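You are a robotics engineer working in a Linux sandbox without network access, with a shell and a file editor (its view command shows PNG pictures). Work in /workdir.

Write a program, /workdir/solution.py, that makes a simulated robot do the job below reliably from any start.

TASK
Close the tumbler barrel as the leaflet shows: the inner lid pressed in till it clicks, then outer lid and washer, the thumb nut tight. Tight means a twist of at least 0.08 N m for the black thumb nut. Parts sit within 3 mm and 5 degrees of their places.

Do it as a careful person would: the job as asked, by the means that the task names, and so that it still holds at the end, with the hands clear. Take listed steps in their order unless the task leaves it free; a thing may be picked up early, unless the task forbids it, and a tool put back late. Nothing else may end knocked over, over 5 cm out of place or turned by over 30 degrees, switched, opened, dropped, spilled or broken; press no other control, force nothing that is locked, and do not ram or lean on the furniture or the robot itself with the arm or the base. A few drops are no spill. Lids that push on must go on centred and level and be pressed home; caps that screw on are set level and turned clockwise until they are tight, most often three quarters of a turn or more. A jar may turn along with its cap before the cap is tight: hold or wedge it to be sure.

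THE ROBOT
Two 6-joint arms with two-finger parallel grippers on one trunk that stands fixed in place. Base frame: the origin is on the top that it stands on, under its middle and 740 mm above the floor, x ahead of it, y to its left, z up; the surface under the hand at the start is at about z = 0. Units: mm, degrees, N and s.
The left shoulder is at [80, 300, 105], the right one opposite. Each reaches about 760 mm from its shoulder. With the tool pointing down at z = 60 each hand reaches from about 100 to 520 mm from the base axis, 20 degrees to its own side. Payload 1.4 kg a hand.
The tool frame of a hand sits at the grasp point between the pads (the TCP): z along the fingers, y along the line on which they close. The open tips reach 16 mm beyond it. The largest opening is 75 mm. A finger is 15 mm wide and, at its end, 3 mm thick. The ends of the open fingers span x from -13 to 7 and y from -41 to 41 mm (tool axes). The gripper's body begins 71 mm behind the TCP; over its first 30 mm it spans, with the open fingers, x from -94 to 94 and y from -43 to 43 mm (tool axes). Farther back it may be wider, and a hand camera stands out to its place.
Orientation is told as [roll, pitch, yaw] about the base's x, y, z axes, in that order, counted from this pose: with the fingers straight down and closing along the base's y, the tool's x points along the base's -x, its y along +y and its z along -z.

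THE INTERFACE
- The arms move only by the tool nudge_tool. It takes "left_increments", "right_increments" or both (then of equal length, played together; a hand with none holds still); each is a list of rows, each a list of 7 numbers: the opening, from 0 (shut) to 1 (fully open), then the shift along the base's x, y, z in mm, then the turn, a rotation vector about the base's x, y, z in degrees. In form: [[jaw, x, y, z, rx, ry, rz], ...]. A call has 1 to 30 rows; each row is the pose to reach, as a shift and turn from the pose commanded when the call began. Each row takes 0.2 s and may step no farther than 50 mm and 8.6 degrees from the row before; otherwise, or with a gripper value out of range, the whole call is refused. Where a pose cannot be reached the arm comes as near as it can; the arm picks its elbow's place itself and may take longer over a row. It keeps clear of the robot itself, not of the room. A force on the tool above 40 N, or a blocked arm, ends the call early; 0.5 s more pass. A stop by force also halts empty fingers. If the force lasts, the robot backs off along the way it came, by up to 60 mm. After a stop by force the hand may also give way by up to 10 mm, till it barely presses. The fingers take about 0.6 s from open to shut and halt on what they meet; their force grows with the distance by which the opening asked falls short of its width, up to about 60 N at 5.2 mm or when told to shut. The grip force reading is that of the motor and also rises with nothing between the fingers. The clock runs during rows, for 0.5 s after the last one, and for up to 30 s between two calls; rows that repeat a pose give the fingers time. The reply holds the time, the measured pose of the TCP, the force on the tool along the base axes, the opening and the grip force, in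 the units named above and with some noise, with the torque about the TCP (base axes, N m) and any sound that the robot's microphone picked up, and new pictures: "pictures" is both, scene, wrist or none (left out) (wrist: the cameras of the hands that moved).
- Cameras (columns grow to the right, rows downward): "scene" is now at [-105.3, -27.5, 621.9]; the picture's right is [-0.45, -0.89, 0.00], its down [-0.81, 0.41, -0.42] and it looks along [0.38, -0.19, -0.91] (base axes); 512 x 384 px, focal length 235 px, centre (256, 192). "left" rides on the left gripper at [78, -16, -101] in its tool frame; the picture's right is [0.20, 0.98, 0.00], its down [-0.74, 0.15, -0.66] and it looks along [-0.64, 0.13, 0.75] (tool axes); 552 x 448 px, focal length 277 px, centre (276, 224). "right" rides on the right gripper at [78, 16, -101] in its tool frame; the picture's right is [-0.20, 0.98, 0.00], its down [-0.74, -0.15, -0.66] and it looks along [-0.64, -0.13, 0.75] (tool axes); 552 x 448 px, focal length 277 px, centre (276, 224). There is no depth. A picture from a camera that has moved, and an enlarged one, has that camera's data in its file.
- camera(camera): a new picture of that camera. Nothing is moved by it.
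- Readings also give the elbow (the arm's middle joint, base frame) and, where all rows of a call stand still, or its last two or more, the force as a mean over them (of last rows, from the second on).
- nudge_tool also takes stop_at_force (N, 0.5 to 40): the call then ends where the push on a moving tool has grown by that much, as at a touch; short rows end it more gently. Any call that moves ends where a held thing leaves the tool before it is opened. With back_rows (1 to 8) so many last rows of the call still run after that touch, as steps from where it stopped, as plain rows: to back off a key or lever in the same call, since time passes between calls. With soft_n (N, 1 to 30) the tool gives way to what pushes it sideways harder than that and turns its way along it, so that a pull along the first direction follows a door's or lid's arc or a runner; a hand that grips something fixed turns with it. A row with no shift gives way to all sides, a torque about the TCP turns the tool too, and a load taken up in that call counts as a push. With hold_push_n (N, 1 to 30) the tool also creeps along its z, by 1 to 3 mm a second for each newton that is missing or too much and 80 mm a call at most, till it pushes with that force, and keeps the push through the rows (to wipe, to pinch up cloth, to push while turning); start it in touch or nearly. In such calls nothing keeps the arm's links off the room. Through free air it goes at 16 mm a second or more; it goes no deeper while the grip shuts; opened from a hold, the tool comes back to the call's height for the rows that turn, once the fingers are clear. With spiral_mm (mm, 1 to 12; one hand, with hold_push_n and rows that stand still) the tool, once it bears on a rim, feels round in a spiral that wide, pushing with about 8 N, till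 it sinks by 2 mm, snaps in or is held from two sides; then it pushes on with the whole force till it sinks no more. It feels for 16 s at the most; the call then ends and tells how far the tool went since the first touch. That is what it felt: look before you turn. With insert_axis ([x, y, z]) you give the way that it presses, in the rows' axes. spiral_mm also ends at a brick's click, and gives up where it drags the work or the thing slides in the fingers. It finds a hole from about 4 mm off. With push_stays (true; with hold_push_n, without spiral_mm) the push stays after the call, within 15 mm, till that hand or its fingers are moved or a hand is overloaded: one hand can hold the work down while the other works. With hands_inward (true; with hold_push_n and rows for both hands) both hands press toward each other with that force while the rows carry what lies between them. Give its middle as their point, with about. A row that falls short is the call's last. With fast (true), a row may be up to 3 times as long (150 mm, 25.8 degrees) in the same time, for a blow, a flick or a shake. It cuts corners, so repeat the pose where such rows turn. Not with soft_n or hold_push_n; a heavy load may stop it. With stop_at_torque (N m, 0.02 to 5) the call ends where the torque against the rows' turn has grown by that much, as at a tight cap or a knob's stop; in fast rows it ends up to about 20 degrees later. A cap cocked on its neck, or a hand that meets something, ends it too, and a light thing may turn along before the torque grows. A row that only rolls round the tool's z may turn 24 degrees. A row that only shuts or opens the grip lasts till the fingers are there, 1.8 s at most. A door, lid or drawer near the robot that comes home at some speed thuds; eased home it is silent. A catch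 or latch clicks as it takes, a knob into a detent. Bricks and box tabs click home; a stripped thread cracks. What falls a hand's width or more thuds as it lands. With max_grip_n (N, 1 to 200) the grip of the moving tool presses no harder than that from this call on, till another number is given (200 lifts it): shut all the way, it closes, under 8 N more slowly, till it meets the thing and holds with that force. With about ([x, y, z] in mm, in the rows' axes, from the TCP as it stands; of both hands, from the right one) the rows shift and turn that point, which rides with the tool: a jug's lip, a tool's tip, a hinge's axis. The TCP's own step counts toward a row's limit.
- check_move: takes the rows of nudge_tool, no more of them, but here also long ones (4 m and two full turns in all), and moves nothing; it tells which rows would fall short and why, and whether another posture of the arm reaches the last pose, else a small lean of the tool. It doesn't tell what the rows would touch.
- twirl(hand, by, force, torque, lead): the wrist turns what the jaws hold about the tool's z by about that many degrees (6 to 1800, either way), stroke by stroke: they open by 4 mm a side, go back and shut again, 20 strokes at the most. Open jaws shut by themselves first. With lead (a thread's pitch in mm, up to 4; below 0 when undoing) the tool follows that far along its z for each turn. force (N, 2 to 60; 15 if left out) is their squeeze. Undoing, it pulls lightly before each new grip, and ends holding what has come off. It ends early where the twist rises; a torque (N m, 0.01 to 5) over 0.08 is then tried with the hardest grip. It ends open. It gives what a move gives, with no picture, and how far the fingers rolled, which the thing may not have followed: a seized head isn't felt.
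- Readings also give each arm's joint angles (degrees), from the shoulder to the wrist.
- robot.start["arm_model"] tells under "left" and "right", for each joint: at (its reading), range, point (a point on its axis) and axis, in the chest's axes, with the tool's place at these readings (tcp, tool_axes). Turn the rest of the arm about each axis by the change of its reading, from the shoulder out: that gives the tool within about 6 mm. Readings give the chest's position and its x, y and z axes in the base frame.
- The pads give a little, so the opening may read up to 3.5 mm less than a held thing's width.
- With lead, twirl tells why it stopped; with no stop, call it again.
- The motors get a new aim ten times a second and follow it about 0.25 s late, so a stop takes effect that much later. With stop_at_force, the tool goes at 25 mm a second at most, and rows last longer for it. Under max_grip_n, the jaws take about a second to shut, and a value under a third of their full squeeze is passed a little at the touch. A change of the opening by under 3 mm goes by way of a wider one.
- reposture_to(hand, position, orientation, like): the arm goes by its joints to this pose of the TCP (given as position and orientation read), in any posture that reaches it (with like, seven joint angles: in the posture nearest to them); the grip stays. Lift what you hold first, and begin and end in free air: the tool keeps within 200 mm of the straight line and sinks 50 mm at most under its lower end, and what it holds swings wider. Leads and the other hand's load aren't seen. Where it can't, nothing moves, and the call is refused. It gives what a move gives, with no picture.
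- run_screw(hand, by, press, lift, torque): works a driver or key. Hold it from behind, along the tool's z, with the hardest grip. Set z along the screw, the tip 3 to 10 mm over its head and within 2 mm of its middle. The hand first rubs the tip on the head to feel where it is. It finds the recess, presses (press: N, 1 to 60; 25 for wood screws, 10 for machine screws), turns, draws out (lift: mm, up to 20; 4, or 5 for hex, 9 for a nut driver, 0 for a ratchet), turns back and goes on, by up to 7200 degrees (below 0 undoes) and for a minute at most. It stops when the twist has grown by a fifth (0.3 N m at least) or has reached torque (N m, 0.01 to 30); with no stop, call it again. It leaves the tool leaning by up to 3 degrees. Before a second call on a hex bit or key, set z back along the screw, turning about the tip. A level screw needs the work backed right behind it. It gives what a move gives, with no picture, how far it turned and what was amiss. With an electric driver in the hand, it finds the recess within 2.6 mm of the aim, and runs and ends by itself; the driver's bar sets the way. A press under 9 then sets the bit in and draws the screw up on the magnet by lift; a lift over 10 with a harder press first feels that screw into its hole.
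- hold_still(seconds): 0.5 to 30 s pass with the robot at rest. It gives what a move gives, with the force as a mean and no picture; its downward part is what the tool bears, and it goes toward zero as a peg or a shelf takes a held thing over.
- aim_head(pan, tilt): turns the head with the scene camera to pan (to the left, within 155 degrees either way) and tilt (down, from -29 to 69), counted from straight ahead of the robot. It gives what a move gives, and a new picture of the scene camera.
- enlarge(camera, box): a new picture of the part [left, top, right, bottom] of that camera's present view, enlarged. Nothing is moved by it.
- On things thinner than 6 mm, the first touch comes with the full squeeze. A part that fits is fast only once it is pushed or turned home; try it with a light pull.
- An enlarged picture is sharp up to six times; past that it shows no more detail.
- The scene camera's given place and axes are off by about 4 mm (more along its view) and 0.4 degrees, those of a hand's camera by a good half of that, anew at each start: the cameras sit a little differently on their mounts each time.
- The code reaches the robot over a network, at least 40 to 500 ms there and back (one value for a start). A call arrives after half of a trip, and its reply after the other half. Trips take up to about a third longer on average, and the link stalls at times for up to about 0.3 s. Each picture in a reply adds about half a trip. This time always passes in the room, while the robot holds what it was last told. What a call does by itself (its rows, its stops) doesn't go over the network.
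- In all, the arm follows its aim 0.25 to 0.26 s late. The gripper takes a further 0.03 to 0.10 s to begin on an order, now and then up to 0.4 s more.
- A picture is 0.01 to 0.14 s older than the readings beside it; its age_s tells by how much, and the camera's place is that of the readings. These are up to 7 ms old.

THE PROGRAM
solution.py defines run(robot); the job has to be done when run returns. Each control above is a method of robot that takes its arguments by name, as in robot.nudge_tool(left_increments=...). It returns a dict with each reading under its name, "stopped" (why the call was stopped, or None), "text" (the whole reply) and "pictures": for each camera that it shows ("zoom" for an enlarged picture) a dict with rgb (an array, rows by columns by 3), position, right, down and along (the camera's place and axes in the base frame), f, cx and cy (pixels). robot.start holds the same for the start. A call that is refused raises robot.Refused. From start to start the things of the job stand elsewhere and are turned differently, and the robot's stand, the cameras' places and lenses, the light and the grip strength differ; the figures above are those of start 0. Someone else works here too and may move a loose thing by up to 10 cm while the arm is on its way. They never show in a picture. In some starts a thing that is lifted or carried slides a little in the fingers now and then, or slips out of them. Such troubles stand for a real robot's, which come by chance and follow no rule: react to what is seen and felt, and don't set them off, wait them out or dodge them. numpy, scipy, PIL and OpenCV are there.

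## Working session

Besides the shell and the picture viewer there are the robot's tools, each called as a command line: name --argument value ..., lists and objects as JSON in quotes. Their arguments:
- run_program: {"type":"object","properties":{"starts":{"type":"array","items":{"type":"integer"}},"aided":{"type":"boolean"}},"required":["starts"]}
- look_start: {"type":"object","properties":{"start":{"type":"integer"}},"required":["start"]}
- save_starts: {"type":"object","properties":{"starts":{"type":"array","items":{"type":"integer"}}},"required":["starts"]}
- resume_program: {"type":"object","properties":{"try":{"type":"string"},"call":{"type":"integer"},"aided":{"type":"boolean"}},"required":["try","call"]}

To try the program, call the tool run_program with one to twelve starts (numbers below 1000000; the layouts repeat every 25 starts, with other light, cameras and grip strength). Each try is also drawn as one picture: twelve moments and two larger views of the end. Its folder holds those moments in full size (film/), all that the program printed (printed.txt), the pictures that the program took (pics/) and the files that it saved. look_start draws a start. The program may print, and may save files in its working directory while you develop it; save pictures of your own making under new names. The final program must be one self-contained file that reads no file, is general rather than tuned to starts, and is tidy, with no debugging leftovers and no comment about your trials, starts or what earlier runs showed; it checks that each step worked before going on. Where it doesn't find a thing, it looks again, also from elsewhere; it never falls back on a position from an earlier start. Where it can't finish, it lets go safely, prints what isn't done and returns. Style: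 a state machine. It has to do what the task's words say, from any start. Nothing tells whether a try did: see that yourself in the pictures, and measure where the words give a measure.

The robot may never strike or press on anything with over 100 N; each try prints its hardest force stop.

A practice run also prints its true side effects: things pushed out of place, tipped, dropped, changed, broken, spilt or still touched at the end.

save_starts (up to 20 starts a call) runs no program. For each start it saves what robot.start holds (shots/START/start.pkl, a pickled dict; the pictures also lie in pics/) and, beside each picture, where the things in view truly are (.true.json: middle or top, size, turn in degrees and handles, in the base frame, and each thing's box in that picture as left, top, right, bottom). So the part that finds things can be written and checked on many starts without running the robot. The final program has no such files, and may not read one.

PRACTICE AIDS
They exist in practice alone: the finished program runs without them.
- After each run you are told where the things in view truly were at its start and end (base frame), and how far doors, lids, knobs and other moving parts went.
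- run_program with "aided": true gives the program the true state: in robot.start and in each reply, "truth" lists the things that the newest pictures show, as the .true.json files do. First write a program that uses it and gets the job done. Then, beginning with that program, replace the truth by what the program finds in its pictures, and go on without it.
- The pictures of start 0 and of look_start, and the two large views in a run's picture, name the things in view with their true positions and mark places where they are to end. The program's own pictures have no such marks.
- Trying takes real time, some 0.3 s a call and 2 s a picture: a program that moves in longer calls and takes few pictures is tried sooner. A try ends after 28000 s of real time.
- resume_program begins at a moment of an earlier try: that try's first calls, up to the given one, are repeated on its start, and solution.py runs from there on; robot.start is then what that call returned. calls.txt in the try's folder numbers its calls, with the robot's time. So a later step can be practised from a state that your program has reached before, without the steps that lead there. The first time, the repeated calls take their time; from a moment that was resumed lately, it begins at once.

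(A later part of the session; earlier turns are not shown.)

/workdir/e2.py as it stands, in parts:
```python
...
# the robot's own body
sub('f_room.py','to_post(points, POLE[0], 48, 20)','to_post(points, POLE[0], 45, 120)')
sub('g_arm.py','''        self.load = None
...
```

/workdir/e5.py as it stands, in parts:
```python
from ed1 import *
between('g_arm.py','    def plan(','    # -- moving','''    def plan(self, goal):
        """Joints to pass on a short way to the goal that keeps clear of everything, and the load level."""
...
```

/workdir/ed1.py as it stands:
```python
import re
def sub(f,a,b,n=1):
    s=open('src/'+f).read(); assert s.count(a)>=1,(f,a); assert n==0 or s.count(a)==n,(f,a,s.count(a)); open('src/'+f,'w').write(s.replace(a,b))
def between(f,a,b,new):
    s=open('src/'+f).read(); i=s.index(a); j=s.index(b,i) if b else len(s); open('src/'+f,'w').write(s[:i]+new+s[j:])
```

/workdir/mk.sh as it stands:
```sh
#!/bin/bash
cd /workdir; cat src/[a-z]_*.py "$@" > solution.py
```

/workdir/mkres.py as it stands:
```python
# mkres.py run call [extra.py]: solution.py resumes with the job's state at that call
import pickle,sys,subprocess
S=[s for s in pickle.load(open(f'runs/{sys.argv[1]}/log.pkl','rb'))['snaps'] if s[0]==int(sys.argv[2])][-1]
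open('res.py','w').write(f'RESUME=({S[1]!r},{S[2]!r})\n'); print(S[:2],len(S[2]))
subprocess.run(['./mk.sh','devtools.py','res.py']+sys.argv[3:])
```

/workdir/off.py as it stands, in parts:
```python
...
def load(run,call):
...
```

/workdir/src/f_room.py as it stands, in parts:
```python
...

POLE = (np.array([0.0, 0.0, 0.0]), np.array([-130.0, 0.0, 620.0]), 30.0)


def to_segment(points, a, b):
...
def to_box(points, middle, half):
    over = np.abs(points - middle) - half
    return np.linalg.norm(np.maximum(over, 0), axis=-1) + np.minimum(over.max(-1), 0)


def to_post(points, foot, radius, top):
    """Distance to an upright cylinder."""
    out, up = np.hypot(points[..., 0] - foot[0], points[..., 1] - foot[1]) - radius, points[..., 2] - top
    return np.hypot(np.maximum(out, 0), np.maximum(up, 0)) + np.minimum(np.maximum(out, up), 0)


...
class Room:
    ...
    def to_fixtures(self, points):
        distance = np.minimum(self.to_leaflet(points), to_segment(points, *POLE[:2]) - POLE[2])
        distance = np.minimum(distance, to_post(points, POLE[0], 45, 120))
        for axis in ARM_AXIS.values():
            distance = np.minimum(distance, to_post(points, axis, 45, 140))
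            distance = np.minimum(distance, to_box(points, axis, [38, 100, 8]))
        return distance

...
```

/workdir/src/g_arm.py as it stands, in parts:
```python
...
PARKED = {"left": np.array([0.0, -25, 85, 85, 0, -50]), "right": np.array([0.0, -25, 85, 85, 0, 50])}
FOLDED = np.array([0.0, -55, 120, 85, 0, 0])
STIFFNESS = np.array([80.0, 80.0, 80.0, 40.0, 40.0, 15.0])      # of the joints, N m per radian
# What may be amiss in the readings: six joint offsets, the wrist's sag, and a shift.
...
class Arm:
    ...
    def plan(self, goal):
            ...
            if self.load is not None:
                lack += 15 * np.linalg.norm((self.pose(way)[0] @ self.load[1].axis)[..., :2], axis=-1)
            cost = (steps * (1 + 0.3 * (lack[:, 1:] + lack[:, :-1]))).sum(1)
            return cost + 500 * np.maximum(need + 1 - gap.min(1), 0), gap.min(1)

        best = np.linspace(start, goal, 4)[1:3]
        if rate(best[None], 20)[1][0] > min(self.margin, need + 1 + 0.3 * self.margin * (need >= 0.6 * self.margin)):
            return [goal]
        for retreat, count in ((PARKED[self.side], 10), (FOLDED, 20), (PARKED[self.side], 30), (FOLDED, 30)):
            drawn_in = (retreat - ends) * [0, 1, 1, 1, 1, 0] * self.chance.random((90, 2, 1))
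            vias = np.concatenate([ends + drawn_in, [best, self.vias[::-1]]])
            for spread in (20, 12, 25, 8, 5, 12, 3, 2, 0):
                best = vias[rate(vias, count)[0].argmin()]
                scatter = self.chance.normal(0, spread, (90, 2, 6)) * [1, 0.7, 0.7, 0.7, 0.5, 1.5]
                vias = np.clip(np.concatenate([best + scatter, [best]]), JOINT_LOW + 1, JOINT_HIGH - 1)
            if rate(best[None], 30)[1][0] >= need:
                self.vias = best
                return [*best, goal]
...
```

```bash
cd /workdir && cat > e6.py <<'EOF'
from ed1 import *
sub('g_arm.py','FOLDED = np.array([0.0, -55, 120, 85, 0, 0])\n','')
sub('g_arm.py','for retreat, count in ((PARKED[self.side], 10), (FOLDED, 20), (PARKED[self.side], 30), (FOLDED, 30)):','for count in (10, 20, 30):')
sub('g_arm.py','(retreat - ends)','(PARKED[self.side] - ends)')
sub('f_room.py','''to_post(points, POLE[0], 45, 120))
''','''to_post(points, POLE[0], 45, 120))
        distance = np.minimum(distance, to_box(points, *BEHIND_POLE))
''')
sub('f_room.py','620.0]), 30.0)\n','620.0]), 30.0)\nBEHIND_POLE = np.array([[-300.0, 0, 300], [260, 2, 300]])       # an arm that reached through here would be trapped\n')
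EOF
python3 e6.py; cat lay.py | head -40; cp lay.pkl lay_old.pkl; (time python3 lay.py) 2>&1 | tail -32 | cut -c1-200
```

```text
# offline layouts
from off import *
import json,time
NAMES={'tumbler barrel':BARREL,'inner lid':INNER,'outer lid':OUTER,'black thumb nut':NUT,'brass washer':WASHER}
def things(i):
    T={}
    for k in (i,i+25):
        for cam in ('left','right','scene'):
            f=f'/workdir/shots/{k}/pics/000_{cam}.true.json'
            if os.path.exists(f): T.update({o['name']:o for o in json.load(open(f))['things']})
    for d in glob.glob('/workdir/runs/*/log.pkl'):
        if int(d.split('start')[1].split('/')[0])%25==i and len([n for n in NAMES if n in T])<5:
            for c in pickle.load(open(d,'rb'))['calls'][:12]:
                for t in c[2].get('truth') or []: T.setdefault(t['name'],t)
    return T
try: TT=pickle.load(open('/workdir/lay.pkl','rb'))
except Exception: TT=[things(i) for i in range(25)]; pickle.dump(TT,open('/workdir/lay.pkl','wb'))
def reading(q):
    r={}
    for s in q:
        a,p,_=forward(s,q[s]); r[s+'_position']=p; r[s+'_orientation']=Rotation.from_matrix(a@DOWN).as_euler('xyz',degrees=True); r[s+'_grip_width']=75.
    return r
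START=pickle.load(open('/workdir/shots/0/start.pkl','rb'))
def make(i):
    T=TT[i]; r=FakeRobot(); r.start=START; job=Job(r); room=job.room
    b,l=T['lid board'],T['tumbler barrel leaflet']
    room.board=np.array([*b['centre'][:2],b['yaw']%180.]); room.leaflet=np.array([*l['centre'][:2],l['yaw']*1.])
    for n,sh in NAMES.items():
        if n in T: c=np.array(T[n]['centre'],float); c[2]=RIB_TOP if sh is WASHER else room.ground(c)
        elif sh is WASHER: c=min(room.hints(WASHER),key=lambda p:norm(p-laid_out(np.array([[-50.,-55,17]]),np.array([[*b['centre'][:2],b['yaw']]]))[0,0]))
        else: continue
        room.put(sh,Sighting(c))
    for h in job.hands: h.reading=reading(PARKED); h.margin=18.; h.lookouts=[0,0,0]; h.park=lambda:None
    return job
if __name__=='__main__':
    for i in range(25):
        job=make(i); out=f'{i}'; t=time.time()
        while job.todo:
            if job.part in job.room.parts:
                try: job.choose(); out+=f" | {job.part.name[:3]} {job.hand.side[0]} {job.tilt or ''} {'' if job.aside is None else job.aside.foot}"
0 | inn r   | out r   | was r   | thu r   0.9
1 | inn l   | out r 20  | was l   | thu l   0.9
2 | inn r   | out r   | was r   | thu r   0.9
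3 | inn r   | out r   | was r   | thu r   0.9
4 | inn l   | out r  [210. -40.   9.] | was l   | thu l   1.1
5 | inn r   | out r   | was r   | thu r   0.9
6 | inn r   | out r -12  | was r   | thu r   1.1
7 | inn r   | out r   | was r   | thu r   0.7
8 | inn r   | out r   | was r   | thu r   0.7
9 | inn r   | out r   | was r   | thu r   0.9
10 | inn r   | out r   | was r   | thu r   0.8
11 | inn r   | out r   | was r   | thu r   0.8
12 | inn r   | out r   | was r   | thu r   0.8
13 | inn r   | out r   | was r   | thu r   0.7
14 | inn r   | out r   | was r   | thu r   0.8
15 | inn r   | out r   | was r   | thu r   0.7
16 | inn l   | out r  [ 210. -115.    9.] | was l   | thu l   1.0
17 | inn l   | out l   | was l   | thu l   0.8
18 | inn r   | out r   | was r   | thu r   0.8
19 | inn r   | out r 28  | was r   | thu r   0.8
20 | inn l   | out l   | was l   | thu l   0.8
21 | inn r   | out r 28  | was r   | thu r   1.1
22 | inn r   | out r 28  | was r   | thu r 28 [ 410. -115.    9.] 1.7
23 | inn l   | out r 28  | was l   | thu l   1.2
24 | inn r   | out r   | was r   0.6

real	0m23.865s
user	0m22.242s
sys	0m0.142s
```

```bash
cd /workdir && python3 mkres.py 024_start63 317
```

```text
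(317, 'screw') 6540
```

resume_program --try "024_start63" --call 317 --aided true

```text
start 63: the program ran to its end; ended at 1480 s after 642 calls; force stops 0; side effects: none; picture: runs/025_start63/film.png
truly, at the start (base frame, mm): tumbler barrel middle [9.0, -151.0, 40.0], turned 121.0 degrees; outer lid middle [337.0, -244.0, 19.0], turned -123.0 degrees; brass washer middle [192.0, -243.0, 18.0], turned 147.0 degrees; inner lid middle [231.0, -132.0, 31.0], turned 94.0 degrees; black thumb nut middle [63.0, 54.0, 7.0], turned 65.0 degrees; lid board middle [264.0, -224.0, 9.0], turned -33.0 degrees; tumbler barrel leaflet middle [338.0, 63.0, 133.0], turned -50.0 degrees; purple display cloth middle [698.0, -364.0, 16.0], its own corners [[671.0, -373.0, 1.0], [752.0, -449.0, 1.0], [702.0, -441.0, 3.0], [729.0, -288.0, 1.0]], 31% lying open; yellow dusting cloth middle [584.0, -564.0, 21.0], its own corners [[612.0, -506.0, 1.0], [646.0, -603.0, 1.0], [573.0, -609.0, 1.0], [508.0, -490.0, 1.0]], 22% lying open
truly, at the end (base frame, mm): tumbler barrel middle [14.0, -156.0, 40.0], turned 109.0 degrees; outer lid middle [14.0, -156.0, 84.0], turned 4.0 degrees; brass washer middle [14.0, -156.0, 94.0], turned -159.0 degrees; inner lid middle [14.0, -156.0, 90.0], turned 62.0 degrees; black thumb nut middle [14.0, -156.0, 102.0], turned 130.0 degrees; lid board middle [264.0, -224.0, 9.0], turned -33.0 degrees; tumbler barrel leaflet middle [338.0, 63.0, 133.0], turned -50.0 degrees
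Trouble: the inner lid does not click
Trouble: the inner lid does not click
Trouble: the inner lid does not click
Trouble: the inner lid does not click
Trouble: the inner lid does not click
Trouble: the inner lid does not click
Trouble: the inner lid does not click
Trouble: the inner lid does not click
Trouble: the inner lid does not click
Not done: the thumb nut tightened
```

```bash
cd /workdir; cut -c1-170 runs/025_start63/log.txt | grep -v " look " | head -70
```

```text
[1] == screw NUT right t=424
[6] wheel -169>-166 at -166 tcp [   8.23 -158.28  122.34] roll 73 F [ 0.3 -0.8  0. ] M [ 0.05  0.01 -0.07] w 41.1
[13] wheel -166>-346 at 15 tcp [   7.74 -159.54  120.8 ] roll -75 F [3.  1.5 5.3] M [0.15 0.04 0.09] w 26.4
[13] ([9.0, -151.0, 109.0], 85.0, 0, [102.0, 116.0]) ([9.0, -151.0, 40.0], 121.0) -167.0 15.0
[16] wheel 15>198 at -163 tcp [   8.71 -157.07  122.56] roll 76 F [0.4 1.7 0.4] M [ 0.05  0.04 -0.04] w 39.4
[27] wheel 198>18 at 18 tcp [   8.54 -158.16  119.09] roll -72 F [0.2 1.7 4.2] M [-0.04  0.03  0.03] w 26.2
[27] ([8.0, -151.0, 108.0], -92.0, 0, [101.0, 116.0]) ([9.0, -151.0, 40.0], 121.0) -170.0 15.0
[30] wheel 18>198 at -162 tcp [   6.65 -154.68  123.04] roll 76 F [0.9 1.7 1.1] M [ 0.02  0.02 -0.03] w 39.2
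[42] wheel 198>18 at 19 tcp [   7.99 -158.06  119.59] roll -72 F [2.9 3.8 8.1] M [-0.05 -0.04  0.09] w 26.4
[42] ([9.0, -151.0, 108.0], 89.0, 0, [101.0, 115.0]) ([9.0, -151.0, 40.0], 121.0) -173.0 15.0
[45] wheel 19>199 at -162 tcp [   7.17 -155.58  122.72] roll 76 F [-0.3  0.9  1.1] M [ 0.03  0.03 -0.02] w 39.4
[64] TROUBLE the inner lid does not click
[64] == recover NUT right t=528
[69] == search_barrel NUT right t=535
[74] SITS thumb nut False [-0.18 -0.28  5.42] tilt 0.5 sup 0.77
[74] == choose NUT right t=540
[74] tilt 0 aside None err [ 0.09 -0.32  0.25  1.01 -1.13 -3.28 -1.83 -4.42 -7.51  0.33]
[74] == pick NUT right t=540
[82] lowered, left 0.2 tcp [   8.58 -158.36  119.24] roll -16 F [-1.6  1.6  0.5] M [ 0.   -0.04  0.  ] w 47.3
[83] == screw NUT right t=554
[86] wheel 84>195 at -166 tcp [   9.87 -157.8   118.84] roll 74 F [ 4.  -2.3 -3.6] M [ 0.08  0.1  -0.08] w 41.4
[92] wheel 195>15 at 15 tcp [   8.15 -159.44  117.93] roll -75 F [0.4 1.1 4.6] M [0.06 0.11 0.03] w 26.4
[92] ([9.0, -152.0, 106.0], -91.0, 0, [99.0, 113.0]) ([9.0, -151.0, 40.0], 121.0) -172.0 15.0
[95] wheel 15>192 at -168 tcp [   7.46 -157.98  120.4 ] roll 71 F [-0.5  2.2  1.3] M [ 0.06 -0.02 -0.04] w 39.4
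[105] wheel 192>12 at 13 tcp [   8.59 -159.14  117.17] roll -77 F [-0.4  1.   4.7] M [-0.1   0.1   0.05] w 26.4
[105] ([9.0, -152.0, 106.0], 88.0, 0, [99.0, 113.0]) ([9.0, -151.0, 40.0], 121.0) -172.0 15.0
[108] wheel 13>196 at -165 tcp [   7.91 -157.61  120.37] roll 74 F [ 2.3 -0.5 -2.1] M [ 0.06  0.15 -0.06] w 39.4
[114] wheel 196>16 at 16 tcp [   9.34 -159.28  115.71] roll -74 F [0.  0.6 5.6] M [ 0.11 -0.01 -0.02] w 26.4
[114] ([9.0, -152.0, 105.0], -92.0, 0, [98.0, 112.0]) ([9.0, -151.0, 40.0], 121.0) -172.0 15.0
[117] wheel 16>193 at -167 tcp [   9.53 -158.57  116.93] roll 72 F [-1.4  1.3  0.4] M [ 0.02 -0.02 -0.03] w 39.4
[138] TROUBLE the inner lid does not click
[138] == recover NUT right t=650
[141] == search_barrel NUT right t=656
[146] SITS thumb nut False [-0.44 -0.3   4.03] tilt 0.3 sup 0.79
[146] == choose NUT right t=661
[146] tilt 0 aside None err [ 0.09 -0.32  0.23  1.03 -1.12 -3.27 -1.84 -4.43 -7.52  0.33]
[146] == pick NUT right t=661
[155] lowered, left -2.2 tcp [   8.9  -158.47  115.03] roll -16 F [-0.5  0.8  1.3] M [-0.03 -0.03 -0.06] w 47.1
[156] == screw NUT right t=676
[159] wheel 84>195 at -165 tcp [   8.42 -158.07  117.52] roll 74 F [-0.2  1.8  1.1] M [ 0.01  0.03 -0.02] w 41.1
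[166] wheel 195>15 at 16 tcp [   8.79 -158.81  116.86] roll -74 F [-0.6  0.1  4.3] M [0.15 0.11 0.06] w 26.2
[166] ([9.0, -152.0, 105.0], 89.0, 0, [98.0, 112.0]) ([9.0, -151.0, 40.0], 121.0) -173.0 15.0
[169] wheel 16>193 at -168 tcp [   7.78 -154.72  119.2 ] roll 72 F [ 0.   0.4 -0.1] M [ 0.04  0.03 -0.03] w 39.2
[179] wheel 193>13 at 12 tcp [   9.45 -158.91  116.6 ] roll -78 F [-0.8 -2.4  5.5] M [ 0.08 -0.18 -0.05] w 26.2
[179] ([9.0, -152.0, 104.0], -92.0, 0, [97.0, 111.0]) ([9.0, -151.0, 40.0], 121.0) -173.0 15.0
[182] wheel 12>195 at -165 tcp [   7.25 -156.86  118.42] roll 74 F [1.  0.9 0.3] M [ 0.05  0.01 -0.01] w 39.2
[188] wheel 195>15 at 16 tcp [   9.28 -159.82  114.78] roll -74 F [1.6 1.5 8.4] M [-0.1  -0.1   0.04] w 26.4
[188] ([10.0, -152.0, 104.0], 88.0, 0, [97.0, 111.0]) ([9.0, -151.0, 40.0], 120.0) -173.0 15.0
[191] wheel 16>193 at -167 tcp [   7.57 -160.05  115.46] roll 72 F [0.2 1.5 0.7] M [ 0.05  0.03 -0.02] w 39.4
[209] TROUBLE the inner lid does not click
[209] == recover NUT right t=770
[212] == search_barrel NUT right t=775
[217] SITS thumb nut False [-0.21 -0.53  2.69] tilt 1.3 sup 0.75
[217] == choose NUT right t=780
[217] tilt 0 aside None err [ 0.09 -0.32  0.23  1.02 -1.13 -3.27 -1.83 -4.43 -7.52  0.33]
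[217] == pick NUT right t=780
[225] lowered, left -0.3 tcp [   9.31 -159.28  115.94] roll -21 F [0.2 0.1 1.3] M [-0.07 -0.02  0.  ] w 47.1
[226] == screw NUT right t=796
[230] wheel 78>198 at -162 tcp [   6.19 -157.26  116.48] roll 76 F [0.1 1.8 1.3] M [ 0.06 -0.02 -0.03] w 41.6
[238] wheel 198>18 at 18 tcp [   8.71 -159.66  114.48] roll -72 F [ 1.6 -3.   2.4] M [0.07 0.09 0.07] w 26.4
[238] ([10.0, -152.0, 103.0], -91.0, 0, [96.0, 110.0]) ([10.0, -151.0, 40.0], 120.0) -172.0 16.0
[241] wheel 18>195 at -165 tcp [   9.39 -157.46  118.35] roll 74 F [ 0.2  0.4 -0.1] M [0.05 0.01 0.  ] w 39.4
[254] wheel 195>15 at 16 tcp [   9.59 -158.92  114.87] roll -74 F [-0.3  0.4  5.5] M [0.11 0.04 0.01] w 26.2
[254] ([10.0, -152.0, 103.0], 89.0, 0, [96.0, 110.0]) ([10.0, -151.0, 40.0], 120.0) -173.0 16.0
[257] wheel 16>193 at -167 tcp [   9.   -154.97  117.96] roll 72 F [-0.6  0.6  1.3] M [ 0.04 -0.01 -0.04] w 39.2
[267] wheel 193>13 at 14 tcp [   9.46 -159.25  113.6 ] roll -76 F [-1.2  1.3  8.4] M [-0.14 -0.09  0.12] w 26.4
[267] ([10.0, -152.0, 102.0], -91.0, 0, [95.0, 109.0]) ([10.0, -151.0, 40.0], 120.0) -173.0 15.0
[270] wheel 14>197 at -164 tcp [   8.27 -157.09  116.65] roll 75 F [-0.2  1.9  0.4] M [0.03 0.02 0.01] w 39.4
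[284] TROUBLE the inner lid does not click
[284] == recover NUT right t=900
```

```bash
cd /workdir && cat > t30.py <<'EOF'
import pickle,sys
L=pickle.load(open(f'runs/{sys.argv[1]}/log.pkl','rb')); side=sys.argv[2]
for a,b in zip(sys.argv[3::2],sys.argv[4::2]):
  for i in range(int(a),int(b)):
    n,k,r=L['calls'][i]
    rows=k.get(side+'_increments')
    tr=[(t['foot_top_z'][0],t['tilt']) for nm in('inner lid','outer lid','black thumb nut','tumbler barrel') for t in r.get('truth') or [] if t['name']==nm]
    print(i+1,n[:5],rows and [round(x,1) for x in rows[-1][1:4]],r.get(side+'_position'),r.get(side+'_ft_force'),r.get(side+'_grip_width'),r.get('heard') or '',*tr)
  print()
EOF
python3 t30.py 025_start63 right 48 66 120 139 272 285; ls runs/025_start63; tail -5 runs/025_start63/printed.txt
```

```text
49 nudge [-0.5, 0.5, -0.0] [1.6, -147.1, 121.2] [-0.7, 1.4, 0.7] 39.4  (69.0, 0) (74.0, 0) (101.0, 0) (0.0, 0)
50 nudge [-0.4, 0.6, 0.2] [1.5, -146.9, 121.2] [-0.1, -0.2, 0.5] 39.4  (69.0, 0) (74.0, 0) (101.0, 0) (0.0, 0)
51 nudge [-0.4, 0.5, 0.2] [0.7, -146.4, 121.2] [4.2, -1.9, -3.3] 39.4  (69.0, 0) (74.0, 0) (101.0, 0) (0.0, 0)
52 nudge [0.0, 0.0, 0.0] [0.1, -146.1, 120.7] [0.8, 2.1, 1.0] 26.2  (69.0, 0) (74.0, 0) (101.0, 0) (0.0, 0)
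53 nudge [0.0, 0.0, 0.0] [0.4, -146.4, 120.6] [-1.8, 3.1, 1.9] 26.0  (69.0, 0) (74.0, 0) (101.0, 0) (0.0, 0)
54 nudge [-0.0, 0.0, 7.0] [0.8, -146.7, 124.6] [0.1, -0.3, -2.4] 25.7  (73.0, 0) (77.0, 0) (105.0, 0) (0.0, 0)
55 nudge [-0.3, 0.2, 2.4] [0.6, -146.1, 127.4] [0.0, -0.7, -3.0] 25.7  (76.0, 0) (80.0, 0) (108.0, 0) (0.0, 0)
56 nudge [2.5, -6.5, -10.9] [1.1, -147.3, 120.8] [0.0, 1.1, 0.9] 26.0  (70.0, 0) (74.0, 0) (101.0, 0) (0.0, 0)
57 nudge [0.9, -2.2, -9.4] [0.4, -147.2, 119.7] [-0.7, 2.1, 8.8] 25.7  (69.0, 0) (74.0, 0) (101.0, 0) (0.0, 0)
58 nudge [0.7, -2.0, -4.0] [0.9, -147.1, 119.2] [-1.8, 0.6, 12.3] 25.7  (69.0, 0) (74.0, 0) (101.0, 0) (0.0, 0)
59 nudge [0.8, -2.0, -3.3] [0.6, -147.2, 118.3] [-0.6, 1.0, 15.0] 26.0  (68.0, 0) (74.0, 0) (100.0, 0) (0.0, 0)
60 nudge [0.8, -2.1, -3.7] [0.5, -147.3, 117.2] [-2.1, 1.6, 18.3] 25.7  (68.0, 0) (74.0, 0) (100.0, 0) (0.0, 0)
61 nudge [0.9, -2.2, -3.8] [1.3, -147.9, 116.2] [-3.4, 0.2, 21.5] 25.7  (68.0, 0) (74.0, 0) (100.0, 0) (0.0, 0)
62 nudge [0.9, -2.2, -3.7] [1.8, -148.4, 115.1] [-2.8, -0.9, 23.6] 26.0  (68.0, 0) (74.0, 0) (100.0, 0) (0.0, 0)
63 nudge [1.0, -2.3, -3.7] [1.9, -148.5, 114.9] [-2.6, -1.1, 27.1] 26.0  (68.0, 0) (74.0, 0) (100.0, 0) (0.0, 0)
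64 nudge [0.9, -2.2, -2.8] [1.8, -148.6, 114.6] [-2.3, 0.2, 29.2] 26.0  (68.0, 0) (74.0, 0) (100.0, 0) (0.0, 0)
65 nudge [-8.1, 21.2, 32.5] [1.0, -146.6, 118.7] [0.4, -0.2, 0.3] 26.0  (68.0, 0) (74.0, 0) (100.0, 0) (0.0, 0)
66 nudge [0.0, 0.0, 0.0] [1.1, -146.7, 118.6] [-0.9, 0.4, 0.5] 46.0  (68.0, 0) (74.0, 0) (100.0, 0) (0.0, 0)

121 nudge [-0.1, 0.5, 0.5] [1.1, -147.7, 118.7] [0.1, 0.0, 0.4] 39.4  (68.0, 0) (74.0, 0) (98.0, 0) (0.0, 0)
122 nudge [0.7, 0.6, -0.1] [2.1, -147.7, 118.8] [-1.8, -1.6, -1.0] 39.4  (68.0, 0) (74.0, 0) (98.0, 0) (0.0, 0)
123 nudge [-0.1, 0.6, -0.1] [1.8, -147.6, 118.8] [-0.6, -1.2, 0.4] 39.4  (68.0, 0) (74.0, 0) (98.0, 0) (0.0, 0)
124 nudge [0.2, 0.5, -0.1] [2.3, -147.1, 117.7] [0.3, -0.4, -0.8] 39.4  (68.0, 0) (74.0, 0) (98.0, 0) (0.0, 0)
125 nudge [-0.2, 0.1, 0.7] [1.9, -147.2, 117.8] [0.3, -0.4, -1.0] 39.4  (68.0, 0) (74.0, 0) (98.0, 0) (0.0, 0)
126 nudge [0.1, 0.2, 0.7] [1.7, -146.7, 119.0] [-0.1, 1.0, -0.5] 39.4  (68.0, 0) (74.0, 0) (98.0, 0) (0.0, 0)
127 nudge [0.0, 0.0, 0.0] [2.6, -146.1, 121.0] [-1.8, 1.0, 1.8] 26.2  (68.0, 0) (74.0, 0) (98.0, 0) (0.0, 0)
128 nudge [0.0, 0.0, 0.0] [2.4, -146.0, 121.0] [0.1, -0.5, 0.1] 26.0  (68.0, 0) (74.0, 0) (98.0, 0) (0.0, 0)
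129 nudge [-0.0, 0.0, 7.0] [2.6, -146.2, 125.2] [0.5, -0.4, -2.5] 26.0  (72.0, 0) (76.0, 0) (102.0, 0) (0.0, 0)
130 nudge [1.3, -6.8, -10.7] [1.5, -146.8, 121.7] [1.3, -0.3, 3.3] 26.0  (69.0, 1) (74.0, 0) (99.0, 1) (0.0, 0)
131 nudge [0.7, -1.9, -6.2] [1.0, -146.6, 121.4] [-1.1, 3.5, 11.6] 26.0  (69.0, 1) (74.0, 0) (99.0, 1) (0.0, 0)
132 nudge [0.6, -1.9, -3.1] [1.8, -146.5, 121.1] [-1.6, 0.7, 11.8] 26.0  (68.0, 1) (74.0, 0) (99.0, 1) (0.0, 0)
133 nudge [0.7, -1.9, -3.0] [1.6, -147.1, 120.1] [-1.1, 1.2, 14.2] 26.0  (68.0, 0) (74.0, 0) (98.0, 0) (0.0, 0)
134 nudge [0.7, -2.0, -3.7] [2.0, -147.0, 119.3] [-2.2, 0.6, 16.5] 26.0  (68.0, 0) (74.0, 0) (98.0, 0) (0.0, 0)
135 nudge [0.8, -2.0, -3.5] [1.9, -146.8, 118.2] [-3.3, -0.5, 20.9] 26.0  (68.0, 0) (74.0, 0) (98.0, 0) (0.0, 0)
136 nudge [0.8, -2.1, -3.7] [2.9, -148.4, 116.7] [-2.8, 0.8, 23.9] 26.0  (68.0, 0) (74.0, 0) (98.0, 0) (0.0, 0)
137 nudge [0.9, -2.2, -4.1] [2.9, -148.4, 116.6] [-4.3, 1.0, 28.0] 26.0  (68.0, 0) (74.0, 0) (98.0, 0) (0.0, 0)
138 nudge [0.8, -2.1, -2.7] [3.0, -148.5, 116.5] [-4.9, 0.5, 29.0] 26.0  (68.0, 0) (74.0, 0) (98.0, 0) (0.0, 0)
139 nudge [-7.0, 20.8, 32.0] [2.4, -146.3, 120.5] [-1.2, -0.7, 1.5] 26.0  (68.0, 0) (74.0, 0) (98.0, 0) (0.0, 0)

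273 nudge [0.0, 0.0, 0.0] [2.3, -147.0, 115.3] [1.0, -3.4, 0.7] 26.2  (68.0, 0) (74.0, 0) (95.0, 0) (0.0, 0)
274 nudge [0.0, 0.0, 0.0] [3.1, -146.3, 114.9] [0.7, -1.1, 0.8] 26.0  (68.0, 0) (74.0, 0) (95.0, 0) (0.0, 0)
275 nudge [-0.0, 0.0, 7.0] [2.5, -147.4, 119.7] [-0.6, -0.4, -2.4] 26.0  (73.0, 0) (77.0, 0) (100.0, 0) (0.0, 0)
276 nudge [2.1, -6.3, -10.8] [2.5, -147.5, 115.9] [1.1, 0.8, 4.2] 26.0  (69.0, 0) (74.0, 0) (96.0, 0) (0.0, 0)
277 nudge [0.8, -2.1, -6.6] [2.8, -147.1, 115.4] [-0.9, 0.1, 11.0] 26.0  (69.0, 0) (74.0, 0) (96.0, 0) (0.0, 0)
278 nudge [0.7, -2.0, -3.4] [2.1, -147.5, 114.1] [-0.6, 1.3, 12.9] 26.0  (68.0, 0) (74.0, 0) (95.0, 0) (0.0, 0)
279 nudge [0.8, -2.1, -4.1] [2.0, -147.4, 113.8] [-1.5, 1.8, 17.6] 26.0  (68.0, 0) (74.0, 0) (95.0, 0) (0.0, 0)
280 nudge [0.8, -2.1, -3.0] [2.6, -147.3, 113.2] [-2.0, 1.5, 19.1] 26.0  (68.0, 0) (74.0, 0) (95.0, 0) (0.0, 0)
281 nudge [0.8, -2.1, -3.3] [2.7, -147.9, 112.0] [-2.2, 1.4, 21.9] 26.0  (68.0, 0) (74.0, 0) (95.0, 0) (0.0, 0)
282 nudge [0.9, -2.3, -3.8] [3.4, -148.5, 110.9] [-2.5, -0.1, 23.4] 26.0  (68.0, 0) (74.0, 0) (95.0, 0) (0.0, 0)
283 nudge [1.0, -2.3, -3.7] [3.4, -148.6, 110.7] [-2.8, 0.4, 27.3] 26.0  (68.0, 0) (74.0, 0) (95.0, 0) (0.0, 0)
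284 nudge [0.9, -2.3, -2.8] [3.3, -148.7, 110.5] [-1.6, 0.6, 28.4] 26.0  (68.0, 0) (74.0, 0) (95.0, 0) (0.0, 0)
285 nudge [-8.0, 22.2, 32.2] [3.0, -146.7, 114.4] [-0.4, 1.8, 1.1] 26.0  (68.0, 0) (74.0, 0) (95.0, 0) (0.0, 0)

calls.txt
film
film.png
log.pkl
log.txt
pics
printed.txt
solution.py
Trouble: the inner lid does not click
Trouble: the inner lid does not click
Trouble: the inner lid does not click
Trouble: the inner lid does not click
Not done: the thumb nut tightened
```

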